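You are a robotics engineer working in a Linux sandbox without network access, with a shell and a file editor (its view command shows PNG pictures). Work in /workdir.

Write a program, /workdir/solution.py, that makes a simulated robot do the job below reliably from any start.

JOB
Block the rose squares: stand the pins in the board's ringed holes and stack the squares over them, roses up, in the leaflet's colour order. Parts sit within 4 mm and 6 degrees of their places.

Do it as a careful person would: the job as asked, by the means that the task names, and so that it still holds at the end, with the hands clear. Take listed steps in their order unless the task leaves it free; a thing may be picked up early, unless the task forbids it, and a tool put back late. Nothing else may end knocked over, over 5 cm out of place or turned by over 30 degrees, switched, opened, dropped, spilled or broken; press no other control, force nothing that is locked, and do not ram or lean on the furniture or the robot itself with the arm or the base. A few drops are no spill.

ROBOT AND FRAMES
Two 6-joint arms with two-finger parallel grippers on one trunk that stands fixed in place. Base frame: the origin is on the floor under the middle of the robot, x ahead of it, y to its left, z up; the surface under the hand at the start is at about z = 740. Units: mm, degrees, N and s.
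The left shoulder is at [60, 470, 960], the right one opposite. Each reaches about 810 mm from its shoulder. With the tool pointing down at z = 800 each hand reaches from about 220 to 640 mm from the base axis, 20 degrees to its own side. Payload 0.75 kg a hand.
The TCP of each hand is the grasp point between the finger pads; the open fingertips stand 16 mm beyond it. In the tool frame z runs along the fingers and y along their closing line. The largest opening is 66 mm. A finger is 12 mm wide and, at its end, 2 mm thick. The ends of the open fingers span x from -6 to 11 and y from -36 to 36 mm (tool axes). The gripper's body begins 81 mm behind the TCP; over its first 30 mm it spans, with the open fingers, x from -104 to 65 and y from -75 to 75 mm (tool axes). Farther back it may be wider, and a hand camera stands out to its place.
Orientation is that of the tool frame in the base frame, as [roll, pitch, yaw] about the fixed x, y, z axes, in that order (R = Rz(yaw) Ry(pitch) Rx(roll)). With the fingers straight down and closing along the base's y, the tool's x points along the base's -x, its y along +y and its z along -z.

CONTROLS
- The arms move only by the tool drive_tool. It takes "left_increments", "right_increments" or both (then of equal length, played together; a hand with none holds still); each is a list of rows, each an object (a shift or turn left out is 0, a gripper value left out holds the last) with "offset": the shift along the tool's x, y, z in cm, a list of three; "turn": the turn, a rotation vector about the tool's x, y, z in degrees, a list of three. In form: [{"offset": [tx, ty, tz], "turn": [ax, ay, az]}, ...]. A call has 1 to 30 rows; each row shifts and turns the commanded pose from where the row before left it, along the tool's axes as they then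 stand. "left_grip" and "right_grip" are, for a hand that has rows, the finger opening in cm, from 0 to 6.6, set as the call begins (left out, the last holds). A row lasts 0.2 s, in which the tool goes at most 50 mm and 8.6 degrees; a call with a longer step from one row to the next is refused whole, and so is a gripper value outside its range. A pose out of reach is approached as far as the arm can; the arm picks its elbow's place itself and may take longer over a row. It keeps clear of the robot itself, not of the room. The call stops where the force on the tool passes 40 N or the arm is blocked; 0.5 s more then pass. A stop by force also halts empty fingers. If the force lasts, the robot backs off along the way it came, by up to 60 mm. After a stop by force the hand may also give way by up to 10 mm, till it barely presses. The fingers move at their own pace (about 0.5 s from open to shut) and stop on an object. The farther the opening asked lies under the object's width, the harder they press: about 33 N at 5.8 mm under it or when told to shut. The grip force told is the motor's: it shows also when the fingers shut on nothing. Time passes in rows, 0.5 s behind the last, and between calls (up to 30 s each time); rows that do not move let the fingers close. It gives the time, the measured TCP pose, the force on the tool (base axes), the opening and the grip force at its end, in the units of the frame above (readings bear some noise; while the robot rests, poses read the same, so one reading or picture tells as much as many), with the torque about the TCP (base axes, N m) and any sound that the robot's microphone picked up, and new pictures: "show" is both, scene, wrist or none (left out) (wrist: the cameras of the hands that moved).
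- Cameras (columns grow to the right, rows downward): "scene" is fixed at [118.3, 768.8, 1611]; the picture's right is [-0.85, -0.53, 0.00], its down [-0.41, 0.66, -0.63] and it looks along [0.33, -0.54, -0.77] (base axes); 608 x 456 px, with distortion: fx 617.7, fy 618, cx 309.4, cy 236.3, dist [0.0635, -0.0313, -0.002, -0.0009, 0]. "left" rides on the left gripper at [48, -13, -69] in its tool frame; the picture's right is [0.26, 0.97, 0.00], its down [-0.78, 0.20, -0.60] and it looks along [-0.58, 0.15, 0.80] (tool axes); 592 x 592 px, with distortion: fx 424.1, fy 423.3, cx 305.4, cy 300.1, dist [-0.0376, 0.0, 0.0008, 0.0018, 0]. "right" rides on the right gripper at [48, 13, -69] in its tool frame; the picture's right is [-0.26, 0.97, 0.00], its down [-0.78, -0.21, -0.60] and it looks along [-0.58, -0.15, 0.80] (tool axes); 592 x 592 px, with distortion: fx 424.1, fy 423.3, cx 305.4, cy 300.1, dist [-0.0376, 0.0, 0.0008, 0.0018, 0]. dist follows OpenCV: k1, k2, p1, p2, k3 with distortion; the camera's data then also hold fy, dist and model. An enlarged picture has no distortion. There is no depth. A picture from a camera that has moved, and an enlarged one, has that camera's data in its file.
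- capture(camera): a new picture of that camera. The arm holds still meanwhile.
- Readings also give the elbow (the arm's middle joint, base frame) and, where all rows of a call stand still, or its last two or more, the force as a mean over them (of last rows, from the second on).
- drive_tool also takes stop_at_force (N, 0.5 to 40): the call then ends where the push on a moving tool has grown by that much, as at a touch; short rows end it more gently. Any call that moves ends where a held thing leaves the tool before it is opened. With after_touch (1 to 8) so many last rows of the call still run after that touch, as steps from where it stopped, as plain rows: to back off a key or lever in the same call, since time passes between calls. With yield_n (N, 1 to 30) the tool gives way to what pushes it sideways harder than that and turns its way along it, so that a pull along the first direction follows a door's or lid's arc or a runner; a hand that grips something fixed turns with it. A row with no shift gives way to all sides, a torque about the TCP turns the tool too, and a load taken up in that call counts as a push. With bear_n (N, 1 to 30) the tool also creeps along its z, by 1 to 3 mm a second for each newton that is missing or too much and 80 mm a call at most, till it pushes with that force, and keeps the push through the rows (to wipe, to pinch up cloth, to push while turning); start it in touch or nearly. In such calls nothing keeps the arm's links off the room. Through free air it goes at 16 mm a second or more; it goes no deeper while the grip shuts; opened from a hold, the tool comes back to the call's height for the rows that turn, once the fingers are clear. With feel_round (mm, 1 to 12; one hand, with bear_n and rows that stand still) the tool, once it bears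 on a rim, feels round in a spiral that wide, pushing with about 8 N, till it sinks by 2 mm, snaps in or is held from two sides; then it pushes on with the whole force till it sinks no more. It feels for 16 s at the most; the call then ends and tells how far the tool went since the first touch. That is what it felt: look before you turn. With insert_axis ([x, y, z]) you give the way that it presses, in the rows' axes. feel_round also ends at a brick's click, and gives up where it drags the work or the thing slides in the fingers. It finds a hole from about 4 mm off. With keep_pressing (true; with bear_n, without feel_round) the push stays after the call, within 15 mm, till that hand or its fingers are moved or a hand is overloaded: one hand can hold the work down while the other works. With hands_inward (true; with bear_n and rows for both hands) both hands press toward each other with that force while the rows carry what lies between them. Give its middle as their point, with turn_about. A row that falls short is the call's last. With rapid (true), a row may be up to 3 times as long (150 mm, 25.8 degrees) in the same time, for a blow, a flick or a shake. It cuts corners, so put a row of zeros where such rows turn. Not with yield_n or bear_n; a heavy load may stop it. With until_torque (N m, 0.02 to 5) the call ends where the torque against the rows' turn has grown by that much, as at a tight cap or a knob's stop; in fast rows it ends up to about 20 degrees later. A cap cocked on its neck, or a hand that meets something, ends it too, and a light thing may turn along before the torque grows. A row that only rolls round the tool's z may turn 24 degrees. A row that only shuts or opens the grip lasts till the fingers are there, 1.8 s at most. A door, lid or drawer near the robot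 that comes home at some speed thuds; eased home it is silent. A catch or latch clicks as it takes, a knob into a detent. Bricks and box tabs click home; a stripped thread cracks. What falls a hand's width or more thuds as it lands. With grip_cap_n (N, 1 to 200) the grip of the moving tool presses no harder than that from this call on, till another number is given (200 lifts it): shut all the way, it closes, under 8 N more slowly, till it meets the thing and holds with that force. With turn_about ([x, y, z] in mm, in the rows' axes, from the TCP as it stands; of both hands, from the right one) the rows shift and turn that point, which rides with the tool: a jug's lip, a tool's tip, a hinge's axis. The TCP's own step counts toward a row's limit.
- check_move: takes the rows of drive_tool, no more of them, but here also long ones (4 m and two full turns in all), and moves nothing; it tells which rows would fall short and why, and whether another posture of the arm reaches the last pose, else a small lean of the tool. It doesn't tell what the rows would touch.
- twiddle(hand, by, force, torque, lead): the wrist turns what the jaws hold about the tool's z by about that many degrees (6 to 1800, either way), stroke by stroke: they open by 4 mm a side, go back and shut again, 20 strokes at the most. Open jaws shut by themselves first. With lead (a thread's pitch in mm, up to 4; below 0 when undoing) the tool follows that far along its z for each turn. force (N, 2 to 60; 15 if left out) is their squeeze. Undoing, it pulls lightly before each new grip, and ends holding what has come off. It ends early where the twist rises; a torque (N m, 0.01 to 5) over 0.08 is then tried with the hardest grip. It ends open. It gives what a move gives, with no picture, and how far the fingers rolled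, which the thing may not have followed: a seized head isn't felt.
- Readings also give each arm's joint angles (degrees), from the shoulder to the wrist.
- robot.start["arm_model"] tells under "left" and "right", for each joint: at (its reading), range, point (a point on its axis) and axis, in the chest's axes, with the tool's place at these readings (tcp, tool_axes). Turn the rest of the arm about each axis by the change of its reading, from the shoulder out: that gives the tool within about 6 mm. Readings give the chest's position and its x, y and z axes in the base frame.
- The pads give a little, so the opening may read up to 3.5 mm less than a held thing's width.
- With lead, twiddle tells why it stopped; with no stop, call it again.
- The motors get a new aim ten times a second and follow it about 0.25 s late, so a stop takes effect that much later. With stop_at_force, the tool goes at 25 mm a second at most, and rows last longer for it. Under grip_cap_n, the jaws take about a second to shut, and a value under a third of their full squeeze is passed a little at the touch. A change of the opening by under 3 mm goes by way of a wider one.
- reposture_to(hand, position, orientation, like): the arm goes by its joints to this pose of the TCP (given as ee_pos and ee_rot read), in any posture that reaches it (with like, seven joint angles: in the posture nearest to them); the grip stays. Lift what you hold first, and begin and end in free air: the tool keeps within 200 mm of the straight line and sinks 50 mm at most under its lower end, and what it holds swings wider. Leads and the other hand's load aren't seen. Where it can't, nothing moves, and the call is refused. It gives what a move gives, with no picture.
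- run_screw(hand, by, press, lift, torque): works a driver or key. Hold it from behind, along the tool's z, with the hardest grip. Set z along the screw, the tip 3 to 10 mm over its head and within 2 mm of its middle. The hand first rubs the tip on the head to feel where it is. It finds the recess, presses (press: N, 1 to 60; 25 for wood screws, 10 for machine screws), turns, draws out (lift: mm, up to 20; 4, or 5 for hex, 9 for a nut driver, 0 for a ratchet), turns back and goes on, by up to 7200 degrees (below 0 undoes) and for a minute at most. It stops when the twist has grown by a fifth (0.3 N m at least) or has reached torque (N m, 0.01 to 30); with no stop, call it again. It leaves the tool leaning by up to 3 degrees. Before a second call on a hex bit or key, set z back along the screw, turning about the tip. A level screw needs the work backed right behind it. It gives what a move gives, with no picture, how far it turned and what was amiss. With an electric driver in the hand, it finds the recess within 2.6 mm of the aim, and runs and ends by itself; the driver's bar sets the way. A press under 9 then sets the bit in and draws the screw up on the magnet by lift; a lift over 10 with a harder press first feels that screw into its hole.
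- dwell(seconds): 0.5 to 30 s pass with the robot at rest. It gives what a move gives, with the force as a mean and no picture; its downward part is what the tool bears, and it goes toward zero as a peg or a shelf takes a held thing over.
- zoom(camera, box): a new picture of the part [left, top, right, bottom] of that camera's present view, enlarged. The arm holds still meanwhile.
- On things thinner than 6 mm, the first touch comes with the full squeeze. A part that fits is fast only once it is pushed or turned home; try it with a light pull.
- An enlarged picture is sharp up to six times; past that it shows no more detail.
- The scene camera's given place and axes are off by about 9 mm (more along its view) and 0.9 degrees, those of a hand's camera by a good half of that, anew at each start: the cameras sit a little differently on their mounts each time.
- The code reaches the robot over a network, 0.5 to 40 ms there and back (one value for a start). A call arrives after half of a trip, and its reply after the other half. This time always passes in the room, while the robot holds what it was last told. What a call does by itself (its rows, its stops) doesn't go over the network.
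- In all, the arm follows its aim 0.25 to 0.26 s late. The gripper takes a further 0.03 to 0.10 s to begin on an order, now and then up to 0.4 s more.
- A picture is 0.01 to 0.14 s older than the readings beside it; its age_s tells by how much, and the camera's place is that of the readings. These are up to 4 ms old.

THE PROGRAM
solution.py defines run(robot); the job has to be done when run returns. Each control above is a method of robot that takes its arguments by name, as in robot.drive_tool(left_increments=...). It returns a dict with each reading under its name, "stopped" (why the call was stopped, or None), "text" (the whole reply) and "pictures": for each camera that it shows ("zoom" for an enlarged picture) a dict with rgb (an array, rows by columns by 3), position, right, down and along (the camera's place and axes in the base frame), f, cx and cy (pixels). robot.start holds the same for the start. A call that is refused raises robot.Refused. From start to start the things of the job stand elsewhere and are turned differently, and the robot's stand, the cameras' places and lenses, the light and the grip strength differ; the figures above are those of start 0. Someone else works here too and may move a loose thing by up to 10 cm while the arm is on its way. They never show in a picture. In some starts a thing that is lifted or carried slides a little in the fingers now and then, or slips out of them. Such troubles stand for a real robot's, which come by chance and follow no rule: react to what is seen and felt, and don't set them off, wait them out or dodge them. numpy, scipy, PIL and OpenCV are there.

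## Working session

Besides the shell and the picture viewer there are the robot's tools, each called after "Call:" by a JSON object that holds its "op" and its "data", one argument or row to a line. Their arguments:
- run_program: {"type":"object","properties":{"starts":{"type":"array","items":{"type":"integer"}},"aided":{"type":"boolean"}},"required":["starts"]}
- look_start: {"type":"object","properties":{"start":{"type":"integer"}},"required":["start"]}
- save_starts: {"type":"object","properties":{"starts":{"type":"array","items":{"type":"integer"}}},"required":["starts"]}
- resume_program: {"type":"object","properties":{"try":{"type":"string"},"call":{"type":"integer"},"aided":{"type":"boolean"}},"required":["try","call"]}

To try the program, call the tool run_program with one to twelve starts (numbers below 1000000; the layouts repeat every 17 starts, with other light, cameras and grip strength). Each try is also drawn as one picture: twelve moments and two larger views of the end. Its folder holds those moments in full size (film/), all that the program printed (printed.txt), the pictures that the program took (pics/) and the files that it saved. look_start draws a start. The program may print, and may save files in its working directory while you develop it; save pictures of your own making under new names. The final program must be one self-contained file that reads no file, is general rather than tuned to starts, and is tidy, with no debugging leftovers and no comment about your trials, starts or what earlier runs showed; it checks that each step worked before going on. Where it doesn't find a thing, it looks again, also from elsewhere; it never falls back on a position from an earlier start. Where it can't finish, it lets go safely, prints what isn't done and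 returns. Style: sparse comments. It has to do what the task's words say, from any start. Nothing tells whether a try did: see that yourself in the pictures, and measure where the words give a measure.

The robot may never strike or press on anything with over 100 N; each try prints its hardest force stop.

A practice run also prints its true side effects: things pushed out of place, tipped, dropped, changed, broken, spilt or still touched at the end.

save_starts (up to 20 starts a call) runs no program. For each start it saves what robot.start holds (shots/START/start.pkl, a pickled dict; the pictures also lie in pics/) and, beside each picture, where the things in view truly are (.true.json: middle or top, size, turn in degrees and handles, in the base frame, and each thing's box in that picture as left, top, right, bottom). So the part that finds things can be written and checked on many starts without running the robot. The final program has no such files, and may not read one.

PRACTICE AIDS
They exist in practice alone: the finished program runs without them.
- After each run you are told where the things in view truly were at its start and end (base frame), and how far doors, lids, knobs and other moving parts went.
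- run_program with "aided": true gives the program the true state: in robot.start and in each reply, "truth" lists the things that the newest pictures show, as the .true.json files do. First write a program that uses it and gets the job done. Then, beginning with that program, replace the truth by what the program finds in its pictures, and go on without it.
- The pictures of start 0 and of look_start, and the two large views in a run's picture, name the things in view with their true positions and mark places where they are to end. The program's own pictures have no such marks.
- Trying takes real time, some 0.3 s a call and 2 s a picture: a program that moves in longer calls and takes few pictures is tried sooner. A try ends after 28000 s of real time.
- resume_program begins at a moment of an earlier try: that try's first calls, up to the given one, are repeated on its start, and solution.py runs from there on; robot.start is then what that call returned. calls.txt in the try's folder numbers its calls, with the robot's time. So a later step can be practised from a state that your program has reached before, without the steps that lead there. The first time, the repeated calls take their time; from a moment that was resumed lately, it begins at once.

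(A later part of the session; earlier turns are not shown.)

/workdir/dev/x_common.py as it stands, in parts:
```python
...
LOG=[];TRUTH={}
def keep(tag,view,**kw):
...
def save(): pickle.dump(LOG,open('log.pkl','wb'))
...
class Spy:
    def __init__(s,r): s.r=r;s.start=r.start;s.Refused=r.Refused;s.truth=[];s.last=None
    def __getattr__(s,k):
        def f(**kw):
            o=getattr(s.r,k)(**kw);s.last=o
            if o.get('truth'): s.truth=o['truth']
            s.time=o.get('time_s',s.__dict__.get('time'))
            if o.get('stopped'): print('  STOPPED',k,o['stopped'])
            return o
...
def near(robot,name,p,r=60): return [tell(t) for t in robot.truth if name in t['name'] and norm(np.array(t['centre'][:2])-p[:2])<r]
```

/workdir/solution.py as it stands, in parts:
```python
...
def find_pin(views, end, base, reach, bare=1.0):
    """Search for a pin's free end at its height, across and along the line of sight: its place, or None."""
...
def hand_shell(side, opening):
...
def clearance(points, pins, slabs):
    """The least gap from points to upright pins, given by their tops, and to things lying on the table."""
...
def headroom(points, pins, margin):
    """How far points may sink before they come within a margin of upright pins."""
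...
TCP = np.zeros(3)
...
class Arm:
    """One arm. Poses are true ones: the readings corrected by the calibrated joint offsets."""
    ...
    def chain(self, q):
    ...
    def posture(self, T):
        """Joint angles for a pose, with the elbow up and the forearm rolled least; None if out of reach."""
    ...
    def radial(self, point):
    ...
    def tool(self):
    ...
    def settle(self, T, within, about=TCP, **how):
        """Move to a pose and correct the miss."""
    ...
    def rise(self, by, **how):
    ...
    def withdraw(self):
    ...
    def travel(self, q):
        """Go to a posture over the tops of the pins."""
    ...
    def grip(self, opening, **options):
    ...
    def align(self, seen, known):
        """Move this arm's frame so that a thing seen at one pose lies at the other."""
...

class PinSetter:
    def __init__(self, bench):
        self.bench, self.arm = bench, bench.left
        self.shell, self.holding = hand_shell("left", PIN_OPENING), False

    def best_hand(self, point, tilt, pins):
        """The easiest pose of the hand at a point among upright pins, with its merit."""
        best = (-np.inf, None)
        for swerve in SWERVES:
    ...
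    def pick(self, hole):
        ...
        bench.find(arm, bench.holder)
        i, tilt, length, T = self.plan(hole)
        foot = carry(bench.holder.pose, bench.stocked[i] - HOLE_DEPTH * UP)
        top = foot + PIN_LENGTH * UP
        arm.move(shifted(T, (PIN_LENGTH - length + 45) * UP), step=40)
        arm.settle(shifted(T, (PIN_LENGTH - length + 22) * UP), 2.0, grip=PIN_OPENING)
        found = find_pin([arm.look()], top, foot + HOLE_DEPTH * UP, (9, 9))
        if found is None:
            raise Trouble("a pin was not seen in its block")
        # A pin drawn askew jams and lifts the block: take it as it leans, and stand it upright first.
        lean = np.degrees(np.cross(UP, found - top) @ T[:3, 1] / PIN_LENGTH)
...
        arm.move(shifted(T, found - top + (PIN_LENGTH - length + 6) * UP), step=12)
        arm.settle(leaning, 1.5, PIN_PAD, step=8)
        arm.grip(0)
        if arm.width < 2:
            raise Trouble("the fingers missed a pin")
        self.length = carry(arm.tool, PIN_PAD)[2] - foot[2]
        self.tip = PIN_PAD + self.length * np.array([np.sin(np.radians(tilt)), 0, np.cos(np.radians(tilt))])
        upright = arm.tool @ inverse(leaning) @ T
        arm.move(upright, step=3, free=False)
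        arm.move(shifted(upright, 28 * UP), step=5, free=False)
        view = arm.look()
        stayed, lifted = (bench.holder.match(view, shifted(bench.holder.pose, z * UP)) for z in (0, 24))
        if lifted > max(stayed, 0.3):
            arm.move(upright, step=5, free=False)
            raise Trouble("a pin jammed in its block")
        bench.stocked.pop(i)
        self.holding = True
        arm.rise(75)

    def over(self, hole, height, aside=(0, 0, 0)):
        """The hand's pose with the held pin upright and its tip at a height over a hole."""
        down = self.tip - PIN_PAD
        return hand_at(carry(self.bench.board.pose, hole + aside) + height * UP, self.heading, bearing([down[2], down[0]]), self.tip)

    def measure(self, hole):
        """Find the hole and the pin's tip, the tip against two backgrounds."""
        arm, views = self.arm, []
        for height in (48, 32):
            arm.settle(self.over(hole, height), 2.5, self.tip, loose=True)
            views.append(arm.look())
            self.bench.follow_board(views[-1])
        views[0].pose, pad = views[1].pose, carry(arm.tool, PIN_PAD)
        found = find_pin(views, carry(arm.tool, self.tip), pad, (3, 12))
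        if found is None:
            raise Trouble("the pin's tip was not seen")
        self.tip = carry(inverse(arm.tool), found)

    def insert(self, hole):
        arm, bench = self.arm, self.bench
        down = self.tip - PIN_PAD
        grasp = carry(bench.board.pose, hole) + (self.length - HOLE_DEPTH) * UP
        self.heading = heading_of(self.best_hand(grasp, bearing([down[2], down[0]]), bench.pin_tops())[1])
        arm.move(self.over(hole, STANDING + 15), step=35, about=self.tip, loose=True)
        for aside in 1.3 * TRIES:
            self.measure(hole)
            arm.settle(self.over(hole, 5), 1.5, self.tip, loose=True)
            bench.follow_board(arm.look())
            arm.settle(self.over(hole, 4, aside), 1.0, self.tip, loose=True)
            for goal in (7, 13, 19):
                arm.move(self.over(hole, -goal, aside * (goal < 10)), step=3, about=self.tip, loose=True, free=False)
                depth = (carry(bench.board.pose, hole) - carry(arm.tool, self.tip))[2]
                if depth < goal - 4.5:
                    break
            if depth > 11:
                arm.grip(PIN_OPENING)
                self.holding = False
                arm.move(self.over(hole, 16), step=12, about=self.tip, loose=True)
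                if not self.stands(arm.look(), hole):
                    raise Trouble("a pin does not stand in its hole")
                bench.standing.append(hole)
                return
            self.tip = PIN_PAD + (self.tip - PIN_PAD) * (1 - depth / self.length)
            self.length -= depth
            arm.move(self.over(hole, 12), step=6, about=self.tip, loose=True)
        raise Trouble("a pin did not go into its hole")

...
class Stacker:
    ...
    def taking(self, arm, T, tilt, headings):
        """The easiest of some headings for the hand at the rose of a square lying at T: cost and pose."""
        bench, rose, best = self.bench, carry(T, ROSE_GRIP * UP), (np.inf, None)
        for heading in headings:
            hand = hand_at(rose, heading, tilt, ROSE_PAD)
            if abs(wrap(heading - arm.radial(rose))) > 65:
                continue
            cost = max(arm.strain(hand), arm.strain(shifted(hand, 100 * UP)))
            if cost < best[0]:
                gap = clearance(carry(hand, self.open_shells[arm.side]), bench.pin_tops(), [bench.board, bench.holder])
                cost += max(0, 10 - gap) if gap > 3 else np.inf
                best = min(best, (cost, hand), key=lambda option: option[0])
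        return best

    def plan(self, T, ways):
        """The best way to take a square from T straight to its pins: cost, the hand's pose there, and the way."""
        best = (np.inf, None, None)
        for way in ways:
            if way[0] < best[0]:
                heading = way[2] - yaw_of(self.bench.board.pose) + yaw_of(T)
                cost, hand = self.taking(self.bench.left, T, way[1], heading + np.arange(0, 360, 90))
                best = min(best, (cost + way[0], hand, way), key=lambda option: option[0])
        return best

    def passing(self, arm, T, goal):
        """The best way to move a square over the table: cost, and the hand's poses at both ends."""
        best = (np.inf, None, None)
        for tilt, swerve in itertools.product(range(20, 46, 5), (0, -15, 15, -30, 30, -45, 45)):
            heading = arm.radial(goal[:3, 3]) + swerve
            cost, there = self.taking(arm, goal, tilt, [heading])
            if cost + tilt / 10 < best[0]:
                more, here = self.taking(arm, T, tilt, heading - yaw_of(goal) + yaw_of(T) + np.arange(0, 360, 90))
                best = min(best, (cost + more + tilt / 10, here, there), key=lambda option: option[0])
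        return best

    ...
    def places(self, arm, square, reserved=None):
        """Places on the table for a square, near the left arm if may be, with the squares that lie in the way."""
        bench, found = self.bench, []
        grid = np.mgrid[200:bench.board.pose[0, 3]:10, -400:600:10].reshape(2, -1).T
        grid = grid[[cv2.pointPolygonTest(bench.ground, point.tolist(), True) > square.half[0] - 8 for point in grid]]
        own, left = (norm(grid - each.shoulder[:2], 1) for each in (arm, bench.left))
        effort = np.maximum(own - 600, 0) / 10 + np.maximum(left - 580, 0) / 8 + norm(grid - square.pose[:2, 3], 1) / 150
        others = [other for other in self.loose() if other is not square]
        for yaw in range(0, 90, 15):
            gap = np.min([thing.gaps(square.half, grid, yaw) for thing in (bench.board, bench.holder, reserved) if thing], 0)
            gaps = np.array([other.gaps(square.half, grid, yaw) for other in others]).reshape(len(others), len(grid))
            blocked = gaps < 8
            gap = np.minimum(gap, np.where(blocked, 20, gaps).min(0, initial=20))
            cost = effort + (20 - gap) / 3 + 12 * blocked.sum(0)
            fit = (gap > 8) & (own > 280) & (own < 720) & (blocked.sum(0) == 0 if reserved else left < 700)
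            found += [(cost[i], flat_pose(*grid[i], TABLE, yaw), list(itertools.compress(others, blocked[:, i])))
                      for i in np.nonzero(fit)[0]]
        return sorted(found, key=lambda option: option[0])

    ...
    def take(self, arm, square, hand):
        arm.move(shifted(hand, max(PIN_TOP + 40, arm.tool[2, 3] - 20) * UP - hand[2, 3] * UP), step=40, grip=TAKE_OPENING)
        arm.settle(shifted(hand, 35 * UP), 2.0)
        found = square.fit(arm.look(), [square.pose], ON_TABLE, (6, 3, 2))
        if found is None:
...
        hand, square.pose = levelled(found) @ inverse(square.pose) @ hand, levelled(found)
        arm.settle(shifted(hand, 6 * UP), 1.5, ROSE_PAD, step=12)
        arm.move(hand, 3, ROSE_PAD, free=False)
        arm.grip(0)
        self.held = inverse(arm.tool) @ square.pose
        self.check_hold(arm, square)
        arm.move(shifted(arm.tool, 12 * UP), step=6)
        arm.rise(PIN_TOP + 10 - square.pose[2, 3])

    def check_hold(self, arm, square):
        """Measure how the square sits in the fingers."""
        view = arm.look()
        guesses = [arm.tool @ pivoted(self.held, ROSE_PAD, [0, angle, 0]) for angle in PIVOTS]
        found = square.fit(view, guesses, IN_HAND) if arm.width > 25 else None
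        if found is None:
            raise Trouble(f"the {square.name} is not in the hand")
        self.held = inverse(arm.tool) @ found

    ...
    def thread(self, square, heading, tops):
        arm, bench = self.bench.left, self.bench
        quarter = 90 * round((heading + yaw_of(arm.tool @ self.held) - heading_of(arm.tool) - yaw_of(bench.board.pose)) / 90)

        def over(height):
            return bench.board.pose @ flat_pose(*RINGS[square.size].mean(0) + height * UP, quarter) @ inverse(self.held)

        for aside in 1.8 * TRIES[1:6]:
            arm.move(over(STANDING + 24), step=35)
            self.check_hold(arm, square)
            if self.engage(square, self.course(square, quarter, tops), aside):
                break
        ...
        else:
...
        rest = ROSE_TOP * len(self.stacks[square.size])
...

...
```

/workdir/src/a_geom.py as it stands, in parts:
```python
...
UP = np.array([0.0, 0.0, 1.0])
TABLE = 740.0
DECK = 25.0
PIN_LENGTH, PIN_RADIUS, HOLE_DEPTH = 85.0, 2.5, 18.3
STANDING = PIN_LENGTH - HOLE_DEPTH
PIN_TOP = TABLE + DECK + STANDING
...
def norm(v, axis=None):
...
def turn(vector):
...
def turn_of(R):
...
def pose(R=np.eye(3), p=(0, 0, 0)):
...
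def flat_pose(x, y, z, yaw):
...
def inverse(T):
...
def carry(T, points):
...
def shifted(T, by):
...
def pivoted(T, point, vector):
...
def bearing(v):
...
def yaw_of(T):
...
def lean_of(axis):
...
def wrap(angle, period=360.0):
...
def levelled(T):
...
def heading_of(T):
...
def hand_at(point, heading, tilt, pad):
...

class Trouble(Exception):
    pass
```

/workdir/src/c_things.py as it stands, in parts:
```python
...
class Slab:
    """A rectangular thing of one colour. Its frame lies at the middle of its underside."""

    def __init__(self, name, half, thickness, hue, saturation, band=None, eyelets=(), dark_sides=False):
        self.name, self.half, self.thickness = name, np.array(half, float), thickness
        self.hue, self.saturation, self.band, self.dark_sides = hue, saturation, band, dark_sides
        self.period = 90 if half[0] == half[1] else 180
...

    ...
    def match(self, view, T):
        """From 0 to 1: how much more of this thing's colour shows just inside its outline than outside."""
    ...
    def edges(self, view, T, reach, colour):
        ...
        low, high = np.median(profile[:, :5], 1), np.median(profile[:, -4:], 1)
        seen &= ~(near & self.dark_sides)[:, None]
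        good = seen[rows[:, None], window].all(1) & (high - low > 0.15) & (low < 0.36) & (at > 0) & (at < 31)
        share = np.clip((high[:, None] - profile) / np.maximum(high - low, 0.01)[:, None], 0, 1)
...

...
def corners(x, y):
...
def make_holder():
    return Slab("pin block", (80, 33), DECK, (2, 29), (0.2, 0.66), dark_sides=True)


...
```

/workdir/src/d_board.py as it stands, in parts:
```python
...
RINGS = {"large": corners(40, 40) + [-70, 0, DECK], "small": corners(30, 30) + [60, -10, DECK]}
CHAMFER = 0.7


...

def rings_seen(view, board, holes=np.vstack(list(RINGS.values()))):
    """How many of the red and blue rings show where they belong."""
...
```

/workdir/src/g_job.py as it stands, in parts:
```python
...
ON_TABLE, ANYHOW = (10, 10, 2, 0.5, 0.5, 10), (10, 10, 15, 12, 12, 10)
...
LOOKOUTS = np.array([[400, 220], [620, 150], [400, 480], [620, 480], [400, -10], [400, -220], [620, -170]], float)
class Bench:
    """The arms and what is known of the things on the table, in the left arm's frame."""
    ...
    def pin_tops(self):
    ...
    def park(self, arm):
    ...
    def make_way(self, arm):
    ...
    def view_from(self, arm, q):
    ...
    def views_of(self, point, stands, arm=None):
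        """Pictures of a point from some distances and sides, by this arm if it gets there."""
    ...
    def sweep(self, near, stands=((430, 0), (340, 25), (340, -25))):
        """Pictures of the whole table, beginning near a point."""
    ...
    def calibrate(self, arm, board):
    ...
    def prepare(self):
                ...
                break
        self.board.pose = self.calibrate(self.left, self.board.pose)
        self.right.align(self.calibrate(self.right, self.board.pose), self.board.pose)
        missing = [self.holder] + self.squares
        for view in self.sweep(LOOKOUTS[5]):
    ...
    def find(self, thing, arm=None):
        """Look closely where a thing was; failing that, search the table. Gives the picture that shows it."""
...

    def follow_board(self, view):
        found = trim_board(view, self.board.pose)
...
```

```bash
cd /workdir && python3 - <<'E'
s=open('src/g_job.py').read()
s=s.replace('''        self.board.pose = self.calibrate(self.left, self.board.pose)
        self.right.align(self.calibrate(self.right, self.board.pose), self.board.pose)
''','''        board = self.board.pose = self.calibrate(self.left, self.board.pose)
        seen = self.calibrate(self.right, board)
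        self.find_board()
        if norm((self.board.pose - board)[:2, 3]) > 6:
            raise Trouble("the board was moved")
        self.right.align(seen, board)
''')
s=s.replace('''    def follow_board(self, view):''','''    def find_board(self):
        self.follow_board(self.find(self.board))

    def follow_board(self, view):''')
open('src/g_job.py','w').write(s)
s=open('src/c_things.py').read()
s=s.replace(', eyelets=(), dark_sides=False):',', eyelets=()):').replace("self.hue, self.saturation, self.band, self.dark_sides = hue, saturation, band, dark_sides","self.hue, self.saturation, self.band = hue, saturation, band").replace(", dark_sides=True)",")")
s=s.replace('''        seen &= ~(near & self.dark_sides)[:, None]
''','''        # A block's shaded side is not reliably told from the table, so only its far edges count.
        seen[near] &= self.band is not None
''')
open('src/c_things.py','w').write(s)
E
cat > src/h_pins.py <<'E'
# ---------------------------------------------------------------- the pins

PIN_PAD = np.array([2.5, 0, 8.0])
PIN_OPENING = 20.0
SWERVES = (0, -10, 10, -20, 20, -30, 30, -45, 45)
TRIES = np.array([[0, 0, 0], [0, 0, 0], [1, 0, 0], [-1, 0, 0], [0, 1, 0], [0, -1, 0]])


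def first(options):
    """The option whose first entry, its cost, is least."""
    return min(options, key=lambda option: option[0])


class PinSetter:
    """Stands the pins with the left hand. The held pin runs from pad to tip, both in the tool's frame."""

    def __init__(self, bench):
        self.bench, self.arm, self.shell = bench, bench.left, hand_shell("left", PIN_OPENING)
        self.pad = self.tip = self.source = self.heading = None
        self.lost, self.mishaps = 0, 0

    @property
    def tilt(self):
        return bearing((self.tip - self.pad)[[2, 0]])

    def hold(self, pad, tilt, length):
        self.pad, self.tip = pad, pad + length * turn([0, tilt, 0])[:, 2]

    def best_hand(self, point, tilt, pins):
        """The easiest pose of the hand at a point among upright pins: its cost, and the pose."""
        best = (np.inf, None)
        for swerve in SWERVES:
            T = hand_at(point, self.arm.radial(point) + swerve, tilt, PIN_PAD)
            strain = max(self.arm.strain(T), self.arm.strain(shifted(T, 85 * UP)))
            if strain < best[0]:
                gap = clearance(carry(T, self.shell), pins, [self.bench.board, self.bench.holder])
                best = first([best, (strain + max(0, 9 - gap, 17 - 3 * gap), T)])
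        return best

    def hand_over(self, hole, tilt, length):
        point = carry(self.bench.board.pose, hole) + (length - HOLE_DEPTH) * UP
        return self.best_hand(point, tilt, self.bench.pin_tops())

    def plan(self, hole):
        """Choose a pin, the hand's tilt, how far above the pin's foot to hold it, and the hand's pose."""
        tops, options = self.bench.pin_tops(), [(np.inf,)]
        nearest = sorted(range(len(self.bench.stocked)), key=lambda i: norm(tops[i] - self.arm.shoulder))[:3]
        for tilt in range(20, 62, 4):
            length = min(73, 41 / np.sin(np.radians(tilt)))
            cost = self.hand_over(hole, tilt, length)[0] + tilt / 12
            for rank, i in enumerate(nearest if cost < first(options)[0] else []):
                more, T = self.best_hand(tops[i] - (PIN_LENGTH - length) * UP, tilt, tops[:i] + tops[i + 1:])
                options.append((cost + more + rank, i, tilt, length, T))
        if first(options)[0] == np.inf:
            raise Trouble("a pin or its hole is out of reach")
        return first(options)[1:]

    def pick(self, hole):
        arm, bench = self.arm, self.bench
        bench.find(bench.holder, arm)
        i, tilt, length, T = self.plan(hole)
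        self.source = block, slot = bench.stocked[i]
        foot = carry(block.pose, slot - HOLE_DEPTH * UP)
        top, above = foot + PIN_LENGTH * UP, (PIN_LENGTH - length) * UP
        arm.move(shifted(T, above + 45 * UP), step=40)
        arm.settle(shifted(T, above + 22 * UP), 2.0, grip=PIN_OPENING)
        found = find_pin([arm.look()], top, foot + HOLE_DEPTH * UP, (9, 9))
        if found is None:
            arm.unreached.append(T)
            raise Trouble("a pin was not seen in its block")
        # A pin drawn askew jams and lifts the block: take it as it leans, and stand it upright first.
        lean = np.degrees(np.cross(UP, found - top) @ T[:3, 1] / PIN_LENGTH)
        leaning = pivoted(T, foot, lean * T[:3, 1])
        arm.move(shifted(T, found - top + above + 6 * UP), step=12)
        arm.settle(leaning, 1.5, PIN_PAD, step=8)
        arm.grip(0)
        if arm.width < 2:
            raise Trouble("the fingers missed a pin")
        length = carry(arm.tool, PIN_PAD)[2] - foot[2]
        upright = arm.tool @ inverse(leaning) @ T
        arm.move(upright, step=3, free=False)
        arm.move(shifted(upright, 28 * UP), step=5, free=False)
        view = arm.look()
        stayed, lifted = (block.match(view, shifted(block.pose, z * UP)) for z in (0, 24))
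        if lifted > max(stayed, 0.3):
            arm.move(upright, step=5, free=False)
            raise Trouble("a pin jammed in its block")
        bench.stocked.pop(i)
        self.hold(PIN_PAD, tilt, length)
        arm.rise(75)

    def check_hold(self):
        if self.arm.width < 2:
            raise Trouble("a pin slipped out of the fingers")

    def over(self, hole, height, aside=0):
        """The hand's pose with the held pin upright and its tip at a height over a hole."""
        return hand_at(carry(self.bench.board.pose, hole + aside) + height * UP, self.heading, self.tilt, self.tip)

    def measure(self, hole):
        """Find the hole and the pin's tip, the tip against two backgrounds."""
        arm, bench, views, tilt = self.arm, self.bench, [], self.tilt
        for height in (48, 32):
            arm.settle(self.over(hole, height), 2.5, self.tip, loose=True)
            self.check_hold()
            views.append(arm.look())
            bench.follow_board(views[-1])
        if not any(rings_seen(view, bench.board.pose, hole[None]) for view in views) and is_ringed(hole):
            raise Trouble("the ringed hole is not where it was")
        views[0].pose, length = views[1].pose, norm(self.tip - self.pad)
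        for swung in (0, -16, 16, -32, 32):
            tip = self.pad + length * turn([0, tilt + swung, 0])[:, 2]
            found = find_pin(views, carry(arm.tool, tip), carry(arm.tool, self.pad), (3, 12))
            if found is not None:
                self.tip = carry(inverse(arm.tool), found)
                break
        if found is None or abs(self.tilt - tilt) > 12:
            raise Trouble("a pin has turned in the fingers")

    def insert(self, hole):
        arm, bench = self.arm, self.bench
        self.check_hold()
        _, hand = self.hand_over(hole, self.tilt, norm(self.tip - self.pad))
        if hand is None:
            raise Trouble("a hole is out of reach")
        self.heading = heading_of(hand)
        arm.move(self.over(hole, STANDING + 15), step=35, about=self.tip, loose=True)
        for aside in 1.3 * TRIES:
            self.measure(hole)
            arm.settle(self.over(hole, 5), 1.5, self.tip, loose=True)
            bench.follow_board(arm.look())
            arm.settle(self.over(hole, 4, aside), 1.0, self.tip, loose=True)
            self.check_hold()
            for goal in (7, 13, 19):
                arm.move(self.over(hole, -goal, aside * (goal < 10)), 3, self.tip, loose=True, free=False)
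                depth = (carry(bench.board.pose, hole) - carry(arm.tool, self.tip))[2]
                if depth < goal - 4.5:
                    break
            if depth > 11:
                arm.grip(PIN_OPENING)
                arm.move(self.over(hole, 16), 12, self.tip, loose=True)
                self.tip = None
                if not self.stands(bench.board, hole, arm.look()):
                    self.lost += 1
                    raise Trouble("a pin does not stand in its hole")
                return
            # The tip has met the board, which tells how far the pin stands out.
            self.hold(self.pad, self.tilt, norm(self.tip - self.pad) - depth)
            arm.move(self.over(hole, 12), 6, self.tip, loose=True)
        raise Trouble("a pin did not go into its hole")

    def stands(self, block, hole, view=None):
        """Whether a pin stands in a hole, by this picture or else by two from other sides."""
        mouth = carry(block.pose, hole)
        others = self.bench.views_of(mouth + 25 * UP, [(190, 25), (190, -25)], self.arm)
        return any(find_pin([view], mouth + STANDING * UP, mouth, (6, 6)) is not None
                   for view in itertools.chain([view] if view else [], others))

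    def stand(self, hole):
        if self.lost:
            raise Lost()
        if self.tip is None:
            self.pick(hole)
        self.insert(hole)
        self.bench.standing.append(hole)

    def recover(self):
        arm = self.arm
        if self.tip is not None and arm.width < 2:
            self.tip, self.lost = None, self.lost + 1
        if self.tip is None:
            arm.grip(max(PIN_OPENING, arm.width))
        arm.withdraw()


E
python3 - <<'E'
s=open('/workdir/src/h_pins.py').read()
a=s.index('def first(');b=s.index('class PinSetter')
f=s[a:b];s=s[:a]+s[b:];open('/workdir/src/h_pins.py','w').write(s)
s=open('/workdir/src/a_geom.py').read();s=s.replace('class Trouble(',f+'class Trouble(');open('/workdir/src/a_geom.py','w').write(s)
s=open('/workdir/src/d_board.py').read()
s=s.replace('CHAMFER = 0.7\n','RINGED = np.vstack(list(RINGS.values()))\nCHAMFER = 0.7\n\n\ndef is_ringed(hole):\n    return norm(RINGED - hole, 1).min() < 1\n').replace("holes=np.vstack(list(RINGS.values()))):","holes=RINGED):")
open('/workdir/src/d_board.py','w').write(s)
E
cat > src/i_squares.py <<'E'
# ---------------------------------------------------------------- the squares

ROSE_PAD = np.array([2.5, 0, 11.5])
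ROSE_GRIP, ROSE_TOP = 10.5, 15.0
TAKE_OPENING, LEAVE_OPENING = 56.0, 46.0
IN_HAND = (4, 3, 2, 4, 4, 6)
PIVOTS = (0, -6, 6, -12, 12, -19, 19, -27, 27)
QUARTERS = np.arange(0, 360, 90)
DIP = 6.0


class Stacker:
    """Threads the squares with the left hand; either hand brings them near. held is their pose in the tool's frame."""

    def __init__(self, bench):
        self.bench, self.stacked = bench, []
        self.shell = hand_shell("left", LEAVE_OPENING)
        self.open_shells = {side: hand_shell(side, TAKE_OPENING) for side in ("left", "right")}
        self.load = self.held = self.taken = None

    def rest(self, square):
        """How high over the board a square is to lie."""
        return ROSE_TOP * [other for other in self.bench.squares if other.size == square.size].index(square)

    def seat(self, square):
        return self.bench.board.pose @ pose(p=RINGS[square.size].mean(0) + self.rest(square) * UP)

    def seated(self, square):
        error = inverse(self.seat(square)) @ square.pose
        return norm(error[:2, 3]) < 5.5 and abs(error[2, 3] + 1) < 7 and lean_of(error[:3, 2]) < 6 and abs(
            wrap(yaw_of(error), 90)) < 6

    def placings(self, square):
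        """Ways for the left hand to thread a square: cost, tilt and heading."""
        arm, rose, ways = self.bench.left, carry(self.seat(square), ROSE_GRIP * UP), []
        for tilt, swerve in itertools.product(range(10, 46, 5), range(-48, 49, 8)):
            heading = arm.radial(rose) + swerve
            T = hand_at(rose, heading, tilt, ROSE_PAD)
            strain = max(arm.strain(T), arm.strain(shifted(T, 80 * UP)))
            if strain < np.inf:
                fall = max(0, -headroom(carry(T, self.shell), self.bench.pin_tops(), 4))
                if self.rest(square) + fall < STANDING - 14:
                    ways.append((strain + fall / 4 + abs(tilt - 25) / 10, tilt, heading))
        if not ways:
            raise Trouble("the pins are out of reach")
        return sorted(ways)

    def taking(self, arm, T, tilt, headings):
        """The easiest of some headings for the hand at the rose of a square lying at T: cost and pose."""
        bench, rose, best = self.bench, carry(T, ROSE_GRIP * UP), (np.inf, None)
        slant = turn_of(T @ inverse(levelled(T)))
        for heading in headings:
            if abs(wrap(heading - arm.radial(rose))) > 65:
                continue
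            hand = pivoted(hand_at(rose, heading, tilt, ROSE_PAD), rose, slant)
            cost = max(arm.strain(hand), arm.strain(shifted(hand, 100 * UP)))
            if cost < best[0]:
                gap = clearance(carry(hand, self.open_shells[arm.side]), bench.pin_tops(), [bench.board, bench.holder])
                best = first([best, (cost + max(0, 10 - gap) if gap > 2 else np.inf, hand)])
        return best if best[0] < np.inf else (np.inf, None)

    def plan(self, T, ways):
        """The best way to take a square from T straight to its pins: cost, the hand's pose there, and the way."""
        best = (np.inf, None, None)
        for way in ways:
            if way[0] < best[0]:
                heading = way[2] - yaw_of(self.bench.board.pose) + yaw_of(T)
                cost, hand = self.taking(self.bench.left, T, way[1], heading + QUARTERS)
                best = first([best, (cost + way[0], hand, way)])
        return best

    def passing(self, arm, T, goal):
        """The best way to move a square over the table: cost, and the hand's poses at both ends."""
        best = (np.inf, None, None)
        for tilt, swerve in itertools.product((25, 20, 30, 15, 35, 10, 40, 5, 45, 0), (0, -15, 15, -30, 30, -45, 45)):
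            heading = arm.radial(goal[:3, 3]) + swerve
            cost, there = self.taking(arm, goal, tilt, [heading])
            cost += abs(tilt - 22) / 10
            if cost < best[0]:
                more, here = self.taking(arm, T, tilt, heading - yaw_of(goal) + yaw_of(T) + QUARTERS)
                best = first([best, (cost + more, here, there)])
        return best

    def neighbours(self, square):
        return [other for other in self.bench.squares if other is not square and other not in self.stacked]

    def places(self, arm, square, reserved=None):
        """Places on the table for a square, near the left arm if may be, with the squares that lie in the way."""
        bench, others, found = self.bench, self.neighbours(square), []
        grid = np.mgrid[200:bench.board.pose[0, 3]:10, -400:600:10].reshape(2, -1).T
        grid = grid[[cv2.pointPolygonTest(bench.ground, point.tolist(), True) > square.half[0] - 8 for point in grid]]
        own, left = (norm(grid - each.shoulder[:2], 1) for each in (arm, bench.left))
        effort = (np.maximum(own - 600, 0) / 10 + np.maximum(left - 580, 0) / 8 + np.maximum(400 - left, 0) / 12
                  + norm(grid - square.pose[:2, 3], 1) / 150)
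        for yaw in range(0, 90, 15):
            gap = np.min([thing.gaps(square.half, grid, yaw) for thing in (bench.board, bench.holder, reserved) if thing], 0)
            gaps = np.array([other.gaps(square.half, grid, yaw) for other in others]).reshape(len(others), len(grid))
            blocked = gaps < 9
            gap = np.minimum(gap, np.where(blocked, 20, gaps).min(0, initial=20))
            cost = effort + (20 - gap) / 3 + 12 * blocked.sum(0)
            fit = (gap > 9) & (own > 280) & (own < 720) & (blocked.sum(0) == 0 if reserved else left < 700)
            found += [(cost[i], flat_pose(*grid[i], TABLE, yaw), list(itertools.compress(others, blocked[:, i])))
                      for i in np.nonzero(fit)[0]]
        return sorted(found, key=lambda option: option[0])

    def relay_plan(self, square, reserved=None):
        """Which arm is to move a square, where to, and what lies in the way there."""
        best, ways = (np.inf, None), self.placings(square)
        for arm in (self.bench.left, self.bench.right):
            if norm((square.pose[:3, 3] - arm.shoulder)[:2]) > 760:
                continue
            for cost, goal, blockers in self.places(arm, square, reserved)[:60:2]:
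                cost += min(self.plan(goal, ways)[0] - ways[0][0], 20 if reserved else 60)
                if cost < best[0]:
                    best = first([best, (cost + self.passing(arm, square.pose, goal)[0], (arm, goal, blockers))])
        if best[1] is None:
            raise Trouble(f"there is no way to move the {square.name}")
        return best[1]

    def bring_near(self, square):
        """Move a square, or first one that is in its way, to where the left hand can take it well."""
        bench, (arm, goal, blockers) = self.bench, self.relay_plan(square)
        if blockers:
            reserved = Slab("place", square.half, 0, None, None)
            reserved.pose, square = goal, blockers[0]
            arm, goal, _ = self.relay_plan(square, reserved)
        others = [bench.holder] + self.neighbours(square)
        for view in bench.views_of(goal[:3, 3], [(330, 0)], arm):
            for thing in others:
                bench.notice(view, thing)
        if min(thing.gaps(square.half, goal[None, :2, 3], yaw_of(goal))[0] for thing in others) < 5:
            return
        bench.find(square, arm)
        _, here, there = self.passing(arm, square.pose, goal)
        if here is not None:
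            goal = there @ inverse(here) @ square.pose
            self.take(arm, square, here)
            arm.move(shifted(goal, (PIN_TOP + 22 - TABLE) * UP) @ inverse(self.held), step=35)
            self.check_hold()
            self.lay_down(flat_pose(*goal[:2, 3], TABLE, yaw_of(goal)))

    def lay_down(self, goal):
        (arm, square), middle = self.load, self.held[:3, 3]
        if arm.strain(goal @ inverse(self.held)) == np.inf:
            self.held = self.taken
        arm.settle(shifted(goal, 10 * UP) @ inverse(self.held), 2.0, middle)
        arm.move(shifted(goal, -2 * UP) @ inverse(self.held), 4, middle, free=False)
        square.pose, self.load = goal, None
        arm.grip(TAKE_OPENING)
        arm.rise(30, step=10)

    def take(self, arm, square, hand):
        self.bench.make_way(arm)
        arm.travel(arm.posture(shifted(hand, 100 * UP)))
        arm.settle(shifted(hand, 35 * UP), 2.0, grip=TAKE_OPENING)
        found = square.fit(arm.look(), [square.pose], ON_TABLE, (8, 4, 2))
        if found is None:
            raise Trouble(f"the {square.name} is not where it was")
        hand, square.pose = found @ inverse(square.pose) @ hand, found
        arm.settle(shifted(hand, 6 * UP), 1.5, ROSE_PAD, step=12)
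        arm.move(hand, 3, ROSE_PAD, free=False)
        arm.grip(0)
        if arm.width < 25:
            arm.unreached.append(hand)
            raise Trouble(f"the fingers missed the {square.name}")
        self.load, self.held = (arm, square), inverse(arm.tool) @ square.pose
        self.taken = self.held
        self.check_hold()
        arm.move(shifted(arm.tool, 12 * UP), step=6)
        arm.rise(max(PIN_TOP + 15 - square.pose[2, 3], 40))
        self.check_grip()

    def check_grip(self):
        arm, square = self.load
        if arm.width < 25:
            raise Trouble(f"the {square.name} slipped out of the fingers")

    def check_hold(self):
        """Measure how the square sits in the fingers."""
        self.check_grip()
        arm, square = self.load
        guesses = [arm.tool @ pivoted(self.held, ROSE_PAD, [0, angle, 0]) for angle in PIVOTS]
        found = square.fit(arm.look(), guesses, IN_HAND)
        if found is None or lean_of((inverse(arm.tool @ self.taken) @ found)[:3, 2]) > 22:
            raise Trouble(f"the {square.name} has turned in the fingers")
        self.held = inverse(arm.tool) @ found

    def study(self, square, tilt, heading):
        """With the empty hand, in the posture that will thread the square: find the board and its pins' tops."""
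        arm, bench, holes, views = self.bench.left, self.bench, RINGS[square.size], []
        middle = carry(bench.board.pose, holes.mean(0) + (STANDING + 55) * UP)
        for each in (heading - 40 * np.sign(wrap(heading - arm.radial(middle)) + 0.01), heading):
            q = arm.posture(hand_at(middle - 50 * turn([0, 0, each])[:, 0], each, tilt, ROSE_PAD))
            view = None if q is None else bench.view_from(arm, q)
            if view and bench.follow_board(view):
                view.pose = inverse(bench.board.pose) @ view.pose
                views.append(view)
        bare = 1 - self.rest(square) / STANDING
        tops = [find_pin(views, hole + STANDING * UP, hole, (4, 4), bare) if views else None for hole in holes]
        if sum(top is None for top in tops) > 1:
            raise Trouble("the pins are not where they were")
        return np.array([hole + STANDING * UP if top is None else top for top, hole in zip(tops, holes)])

    def course(self, square, quarter, tops):
        """Tilted, the square meets two pins and then the other two, however they lean: its pose for each pair."""
        arm, board, middle = self.bench.left, self.bench.board.pose, RINGS[square.size].mean(0)
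        eyelets, options = RINGS[square.size] - middle, []
        for slope in np.array([[1, 0, 0], [-1, 0, 0], [0, 1, 0], [0, -1, 0]]):
            tilt, stages, cost = pose(turn(np.degrees(DIP / eyelets.max()) * np.cross(UP, slope))), [], 0

            def placed(x):
                return flat_pose(*middle + [*x[:2], STANDING], x[2]) @ tilt

            def misses(x, pair):
                return ((carry(placed(x), eyelets) - tops) * np.where(pair, 1, 0.25)[:, None])[:, :2].ravel()

            for pair in (eyelets @ slope > 0, eyelets @ slope < 0):
                fit = least_squares(misses, np.zeros(3), args=(pair,))
                stages.append(placed(fit.x) @ flat_pose(0, 0, 0, quarter))
                cost = max(cost, abs(fit.fun).max())
            hand = board @ shifted(stages[1], -(DIP + 7) * UP) @ inverse(self.held)
            cost += arm.strain(hand) / 6 - clearance(carry(hand, self.shell), self.bench.pin_tops(), []) / 8
            options.append((cost + abs(board[:3, :3] @ slope @ hand[:3, 1]), stages))
        return first(options)[1]

    def engage(self, T, count):
        """Lower the square from T, in the board's frame, till so many eyelets have passed their pins' tops."""
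        (arm, square), board = self.load, self.bench.board.pose
        for aside in 2 * TRIES:
            arm.settle(board @ shifted(T, aside + 4.5 * UP) @ inverse(self.held), 1.0, self.held[:3, 3], step=12)
            arm.move(board @ shifted(T, aside - 7 * UP) @ inverse(self.held), 3, self.held[:3, 3], free=False)
            self.check_hold()
            heights = carry(inverse(board) @ arm.tool @ self.held, corners(*square.half - 10))[:, 2]
            if (heights < DECK + STANDING - 3).sum() >= count:
                return
        raise Trouble(f"the {square.name} did not go over its pins")

    def thread(self, square, heading, tops):
        arm, bench = self.bench.left, self.bench
        yaw = heading + yaw_of(arm.tool @ self.held) - heading_of(arm.tool)
        quarter = 90 * round((yaw - yaw_of(bench.board.pose)) / 90)

        def over(height):
            return bench.board.pose @ flat_pose(*RINGS[square.size].mean(0) + height * UP, quarter) @ inverse(self.held)

        arm.move(over(STANDING + 24), step=35)
        self.check_hold()
        one, other = self.course(square, quarter, tops)
        self.engage(shifted(one, DIP * UP), 2)
        self.engage(shifted(other, -DIP * UP), 4)
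        rest = self.rest(square)
        fall = max(1.5, -headroom(carry(over(rest), self.shell), bench.pin_tops(), 4))
        arm.move(over(STANDING - 14), 3, self.held[:3, 3], free=False)
        arm.move(over(min(rest + fall, STANDING - 14)), 5, self.held[:3, 3], free=False)
        square.pose, self.load = self.seat(square), None
        arm.grip(LEAVE_OPENING)
        arm.move(over(STANDING + 25), 10, self.held[:3, 3])

    def stack(self, square):
        arm, bench = self.bench.left, self.bench
        for _ in range(7):
            view = bench.find(square)
            if norm((square.pose - self.seat(square))[:2, 3]) < 20:
                bench.follow_board(view)
                if self.seated(square):
                    self.stacked.append(square)
                    return
            ways = self.placings(square)
            cost, hand, way = self.plan(square.pose, ways)
            if cost > ways[0][0] + 8:
                self.bring_near(square)
                continue
            tops = self.study(square, *way[1:])
            self.take(arm, square, hand)
            self.thread(square, way[2], tops)
        raise Trouble(f"the {square.name} did not get to its place")

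    def let_go(self):
        """Lay a held square on a free place; note where one that has slipped out may be."""
        if self.load is None:
            return
        (arm, square), self.held = self.load, self.taken
        if arm.width < 25:
            square.pose, self.load = flat_pose(*arm.tool[:2, 3], TABLE, 0), None
            return
        arm.move(shifted(arm.tool, max(PIN_TOP + 45 - arm.tool[2, 3], 0) * UP), step=6, free=False)
        goals = [(cost, goal @ flat_pose(0, 0, 0, quarter)) for cost, goal, blockers in self.places(arm, square)
                 if not blockers for quarter in QUARTERS][:400]
        goal = first([(cost + arm.strain(goal @ inverse(self.held)), goal) for cost, goal in goals])[1]
        arm.move(shifted(goal, (PIN_TOP + 35 - TABLE) * UP) @ inverse(self.held), step=35)
        self.lay_down(goal)

    def recover(self):
        self.let_go()
        for arm in (self.bench.left, self.bench.right):
            if arm.width < LEAVE_OPENING - 5:
                arm.grip(LEAVE_OPENING)
            arm.withdraw()
        self.bench.find_board()


E
cat > dev/x8.py <<'E'
_look=Arm.look
def look(self,*a,**k): return keep(TAG[0],_look(self,*a,**k),tool=self.tool,width=self.width,side=self.side,truth=SPY[0].truth,mount=self.mount,tip=getattr(P[0],'tip',None),board=B[0].board.pose,holder=B[0].holder.pose,time=SPY[0].time,call=SPY[0].n)
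Arm.look=look;TAG=['cal'];SPY=[0];P=[0];B=[0]
_move=Arm.move
MOVES=[]
def move(self,T,step=25.0,about=TCP,**k):
    q0=self.q;w0=self.width;r=_move(self,T,step,about,**k);e=carry(self.tool,about)-carry(T,about)
    MOVES.append(dict(q0=q0,q=self.q,T=T,about=about,e=e,cmd=self.command+self.offsets,trim=self.trim.copy(),k=k,F=SPY[0].last[self.side+'_ft_force'],w=(w0,self.width),log=len(LOG),side=self.side));return r
Arm.move=move
_fit=Slab.fit;_ref=Slab.refine;SUP=[]
def refine(self,*a):
    r=_ref(self,*a);SUP.append(round(float(r[0]),2));return r
def fit(self,view,guess,*a,**k):
    guess=list(guess);SUP.clear();T=_fit(self,view,guess,*a,**k)
    if LOG: LOG[-1].setdefault('fits',[]).append((self.name,guess[0],T,list(SUP)))
    return T
Slab.fit=fit;Slab.refine=refine
COUNT=[0]
def counted(cls,name):
    f=getattr(cls,name)
    def g(self,*a,**k): COUNT[0]+=1;return f(self,*a,**k)
    setattr(cls,name,g)
counted(PinSetter,'measure')
_ch=Stacker.check_hold
def check_hold(self):
    h=self.held;_ch(self);d=inverse(h)@self.held
    if norm(d[:3,3])>3.5 or norm(turn_of(d))>3: print('(slid',len(LOG)-1,d[:3,3].round().astype(int),turn_of(d).round().astype(int),end=') ')
Stacker.check_hold=check_hold
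_ld=Stacker.lay_down
def lay_down(self,goal): print('>'+self.load[0].side[0],self.load[1].name.split()[0],end=' ');_ld(self,goal)
Stacker.lay_down=lay_down
_no=Bench.notice
def notice(self,view,thing,*a):
    o=thing.pose;r=_no(self,view,thing,*a)
    if r and o is not None and norm((o-thing.pose)[:2,3])>14: print('(moved',thing.name,len(LOG)-1,(thing.pose-o)[:2,3].round().astype(int),end=') ')
    return r
Bench.notice=notice
class Lost(Exception): pass
def attempt(step,recover,n=4):
    for i in range(n):
        try: return step() or True
        except Trouble as t: print('[T',t,len(LOG),round(SPY[0].time),end='] ');recover()
    raise Lost()
def run(robot):
    robot=SPY[0]=Spy(robot);b=B[0]=Bench(robot)
    try:
        attempt(b.prepare,lambda:0);p=P[0]=PinSetter(b);TAG[0]='pin'
        for k in RINGS:
            for hole in sorted(RINGS[k],key=lambda h:-norm(carry(b.board.pose,h)-b.left.shoulder)):
                COUNT[0]=0;attempt(lambda:p.stand(hole),p.recover);print(COUNT[0],end=' ')
        s=Stacker(b)
        for q in b.squares:
            TAG[0]=q.name.split()[0];attempt(lambda:s.stack(q),s.recover);print(TAG[0],end='; ')
        b.park(b.left);print('DONE',len(LOG))
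    except Lost:
        TAG[0]='after';print('LOST',len(LOG))
        for v in b.sweep(LOOKOUTS[0],[(340,0)]): pass
    finally: save();pickle.dump(MOVES,open('moves.pkl','wb'))
E
sed -i "s/s.truth=\[\];s.last=None/s.truth=[];s.last=None;s.n=0;s.time=0/; s/o=getattr(s.r,k)(\*\*kw);s.last=o/o=getattr(s.r,k)(**kw);s.last=o;s.n+=1/" dev/x_common.py; python3 dev/build.py dev/x_common.py dev/x8.py; python3 -m pyflakes solution.py 2>&1 | head; cat dev/p4.py
```

```text
python3.13: No module named pyflakes
from util import *
def sim(s):
    b=Bench(Fake(s));T=things(s);bd=[t for t in T if 'board' in t['name']][0];b.board.pose=flat_pose(*bd['centre'][:2],740,bd['yaw'])
    P=[t for t in T if t['name']=='blocking pin'];b.holder.pose=flat_pose(*np.mean([p['centre'] for p in P],0)[:2],740,P[0]['yaw'])
    Q=[t for t in T if 'square' in t['name']]
    for q,t in zip([b.squares[i] for i in(0,2,4,6,1,3,5)],Q): q.pose=flat_pose(*t['centre'][:2],740,t['yaw'])
    b.ground=cv2.convexHull(np.vstack([carry(t.pose,corners(*t.half)) for t in[b.board,b.holder]+b.squares])[:,:2].astype(np.float32))
    return b
if __name__=='__main__':
  for s in eval(sys.argv[1]):
    b=sim(s);b.stocked=[];b.standing=list(np.vstack(list(RINGS.values())));S=Stacker(b);o=['%2d'%s];t0=time.time()
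    def shift(arm,q,goal):
        c,h,t=S.passing(arm,q.pose,goal);o.append('[%s %s>%d,%d t%.0f c%.0f]'%(arm.side[0],q.name[:2],*goal[:2,3],180-lean_of(h[:3,2]),c));q.pose=goal
    S.shift=shift
    try:
        for q in b.squares:
            ways=S.placings(q)
            for _ in range(4):
                cost,_,way=S.plan(q.pose,ways)
                if cost<ways[0][0]+8: break
                S.bring_near(q,ways)
            o.append('%s t%d f%.0f c%.0f'%(q.name[:2],way[1],way[3],cost));S.stacks[q.size].append(q)
    except Trouble as e: o.append(str(e))
    print(' '.join(o),'%.0fs'%(time.time()-t0),flush=True)
```

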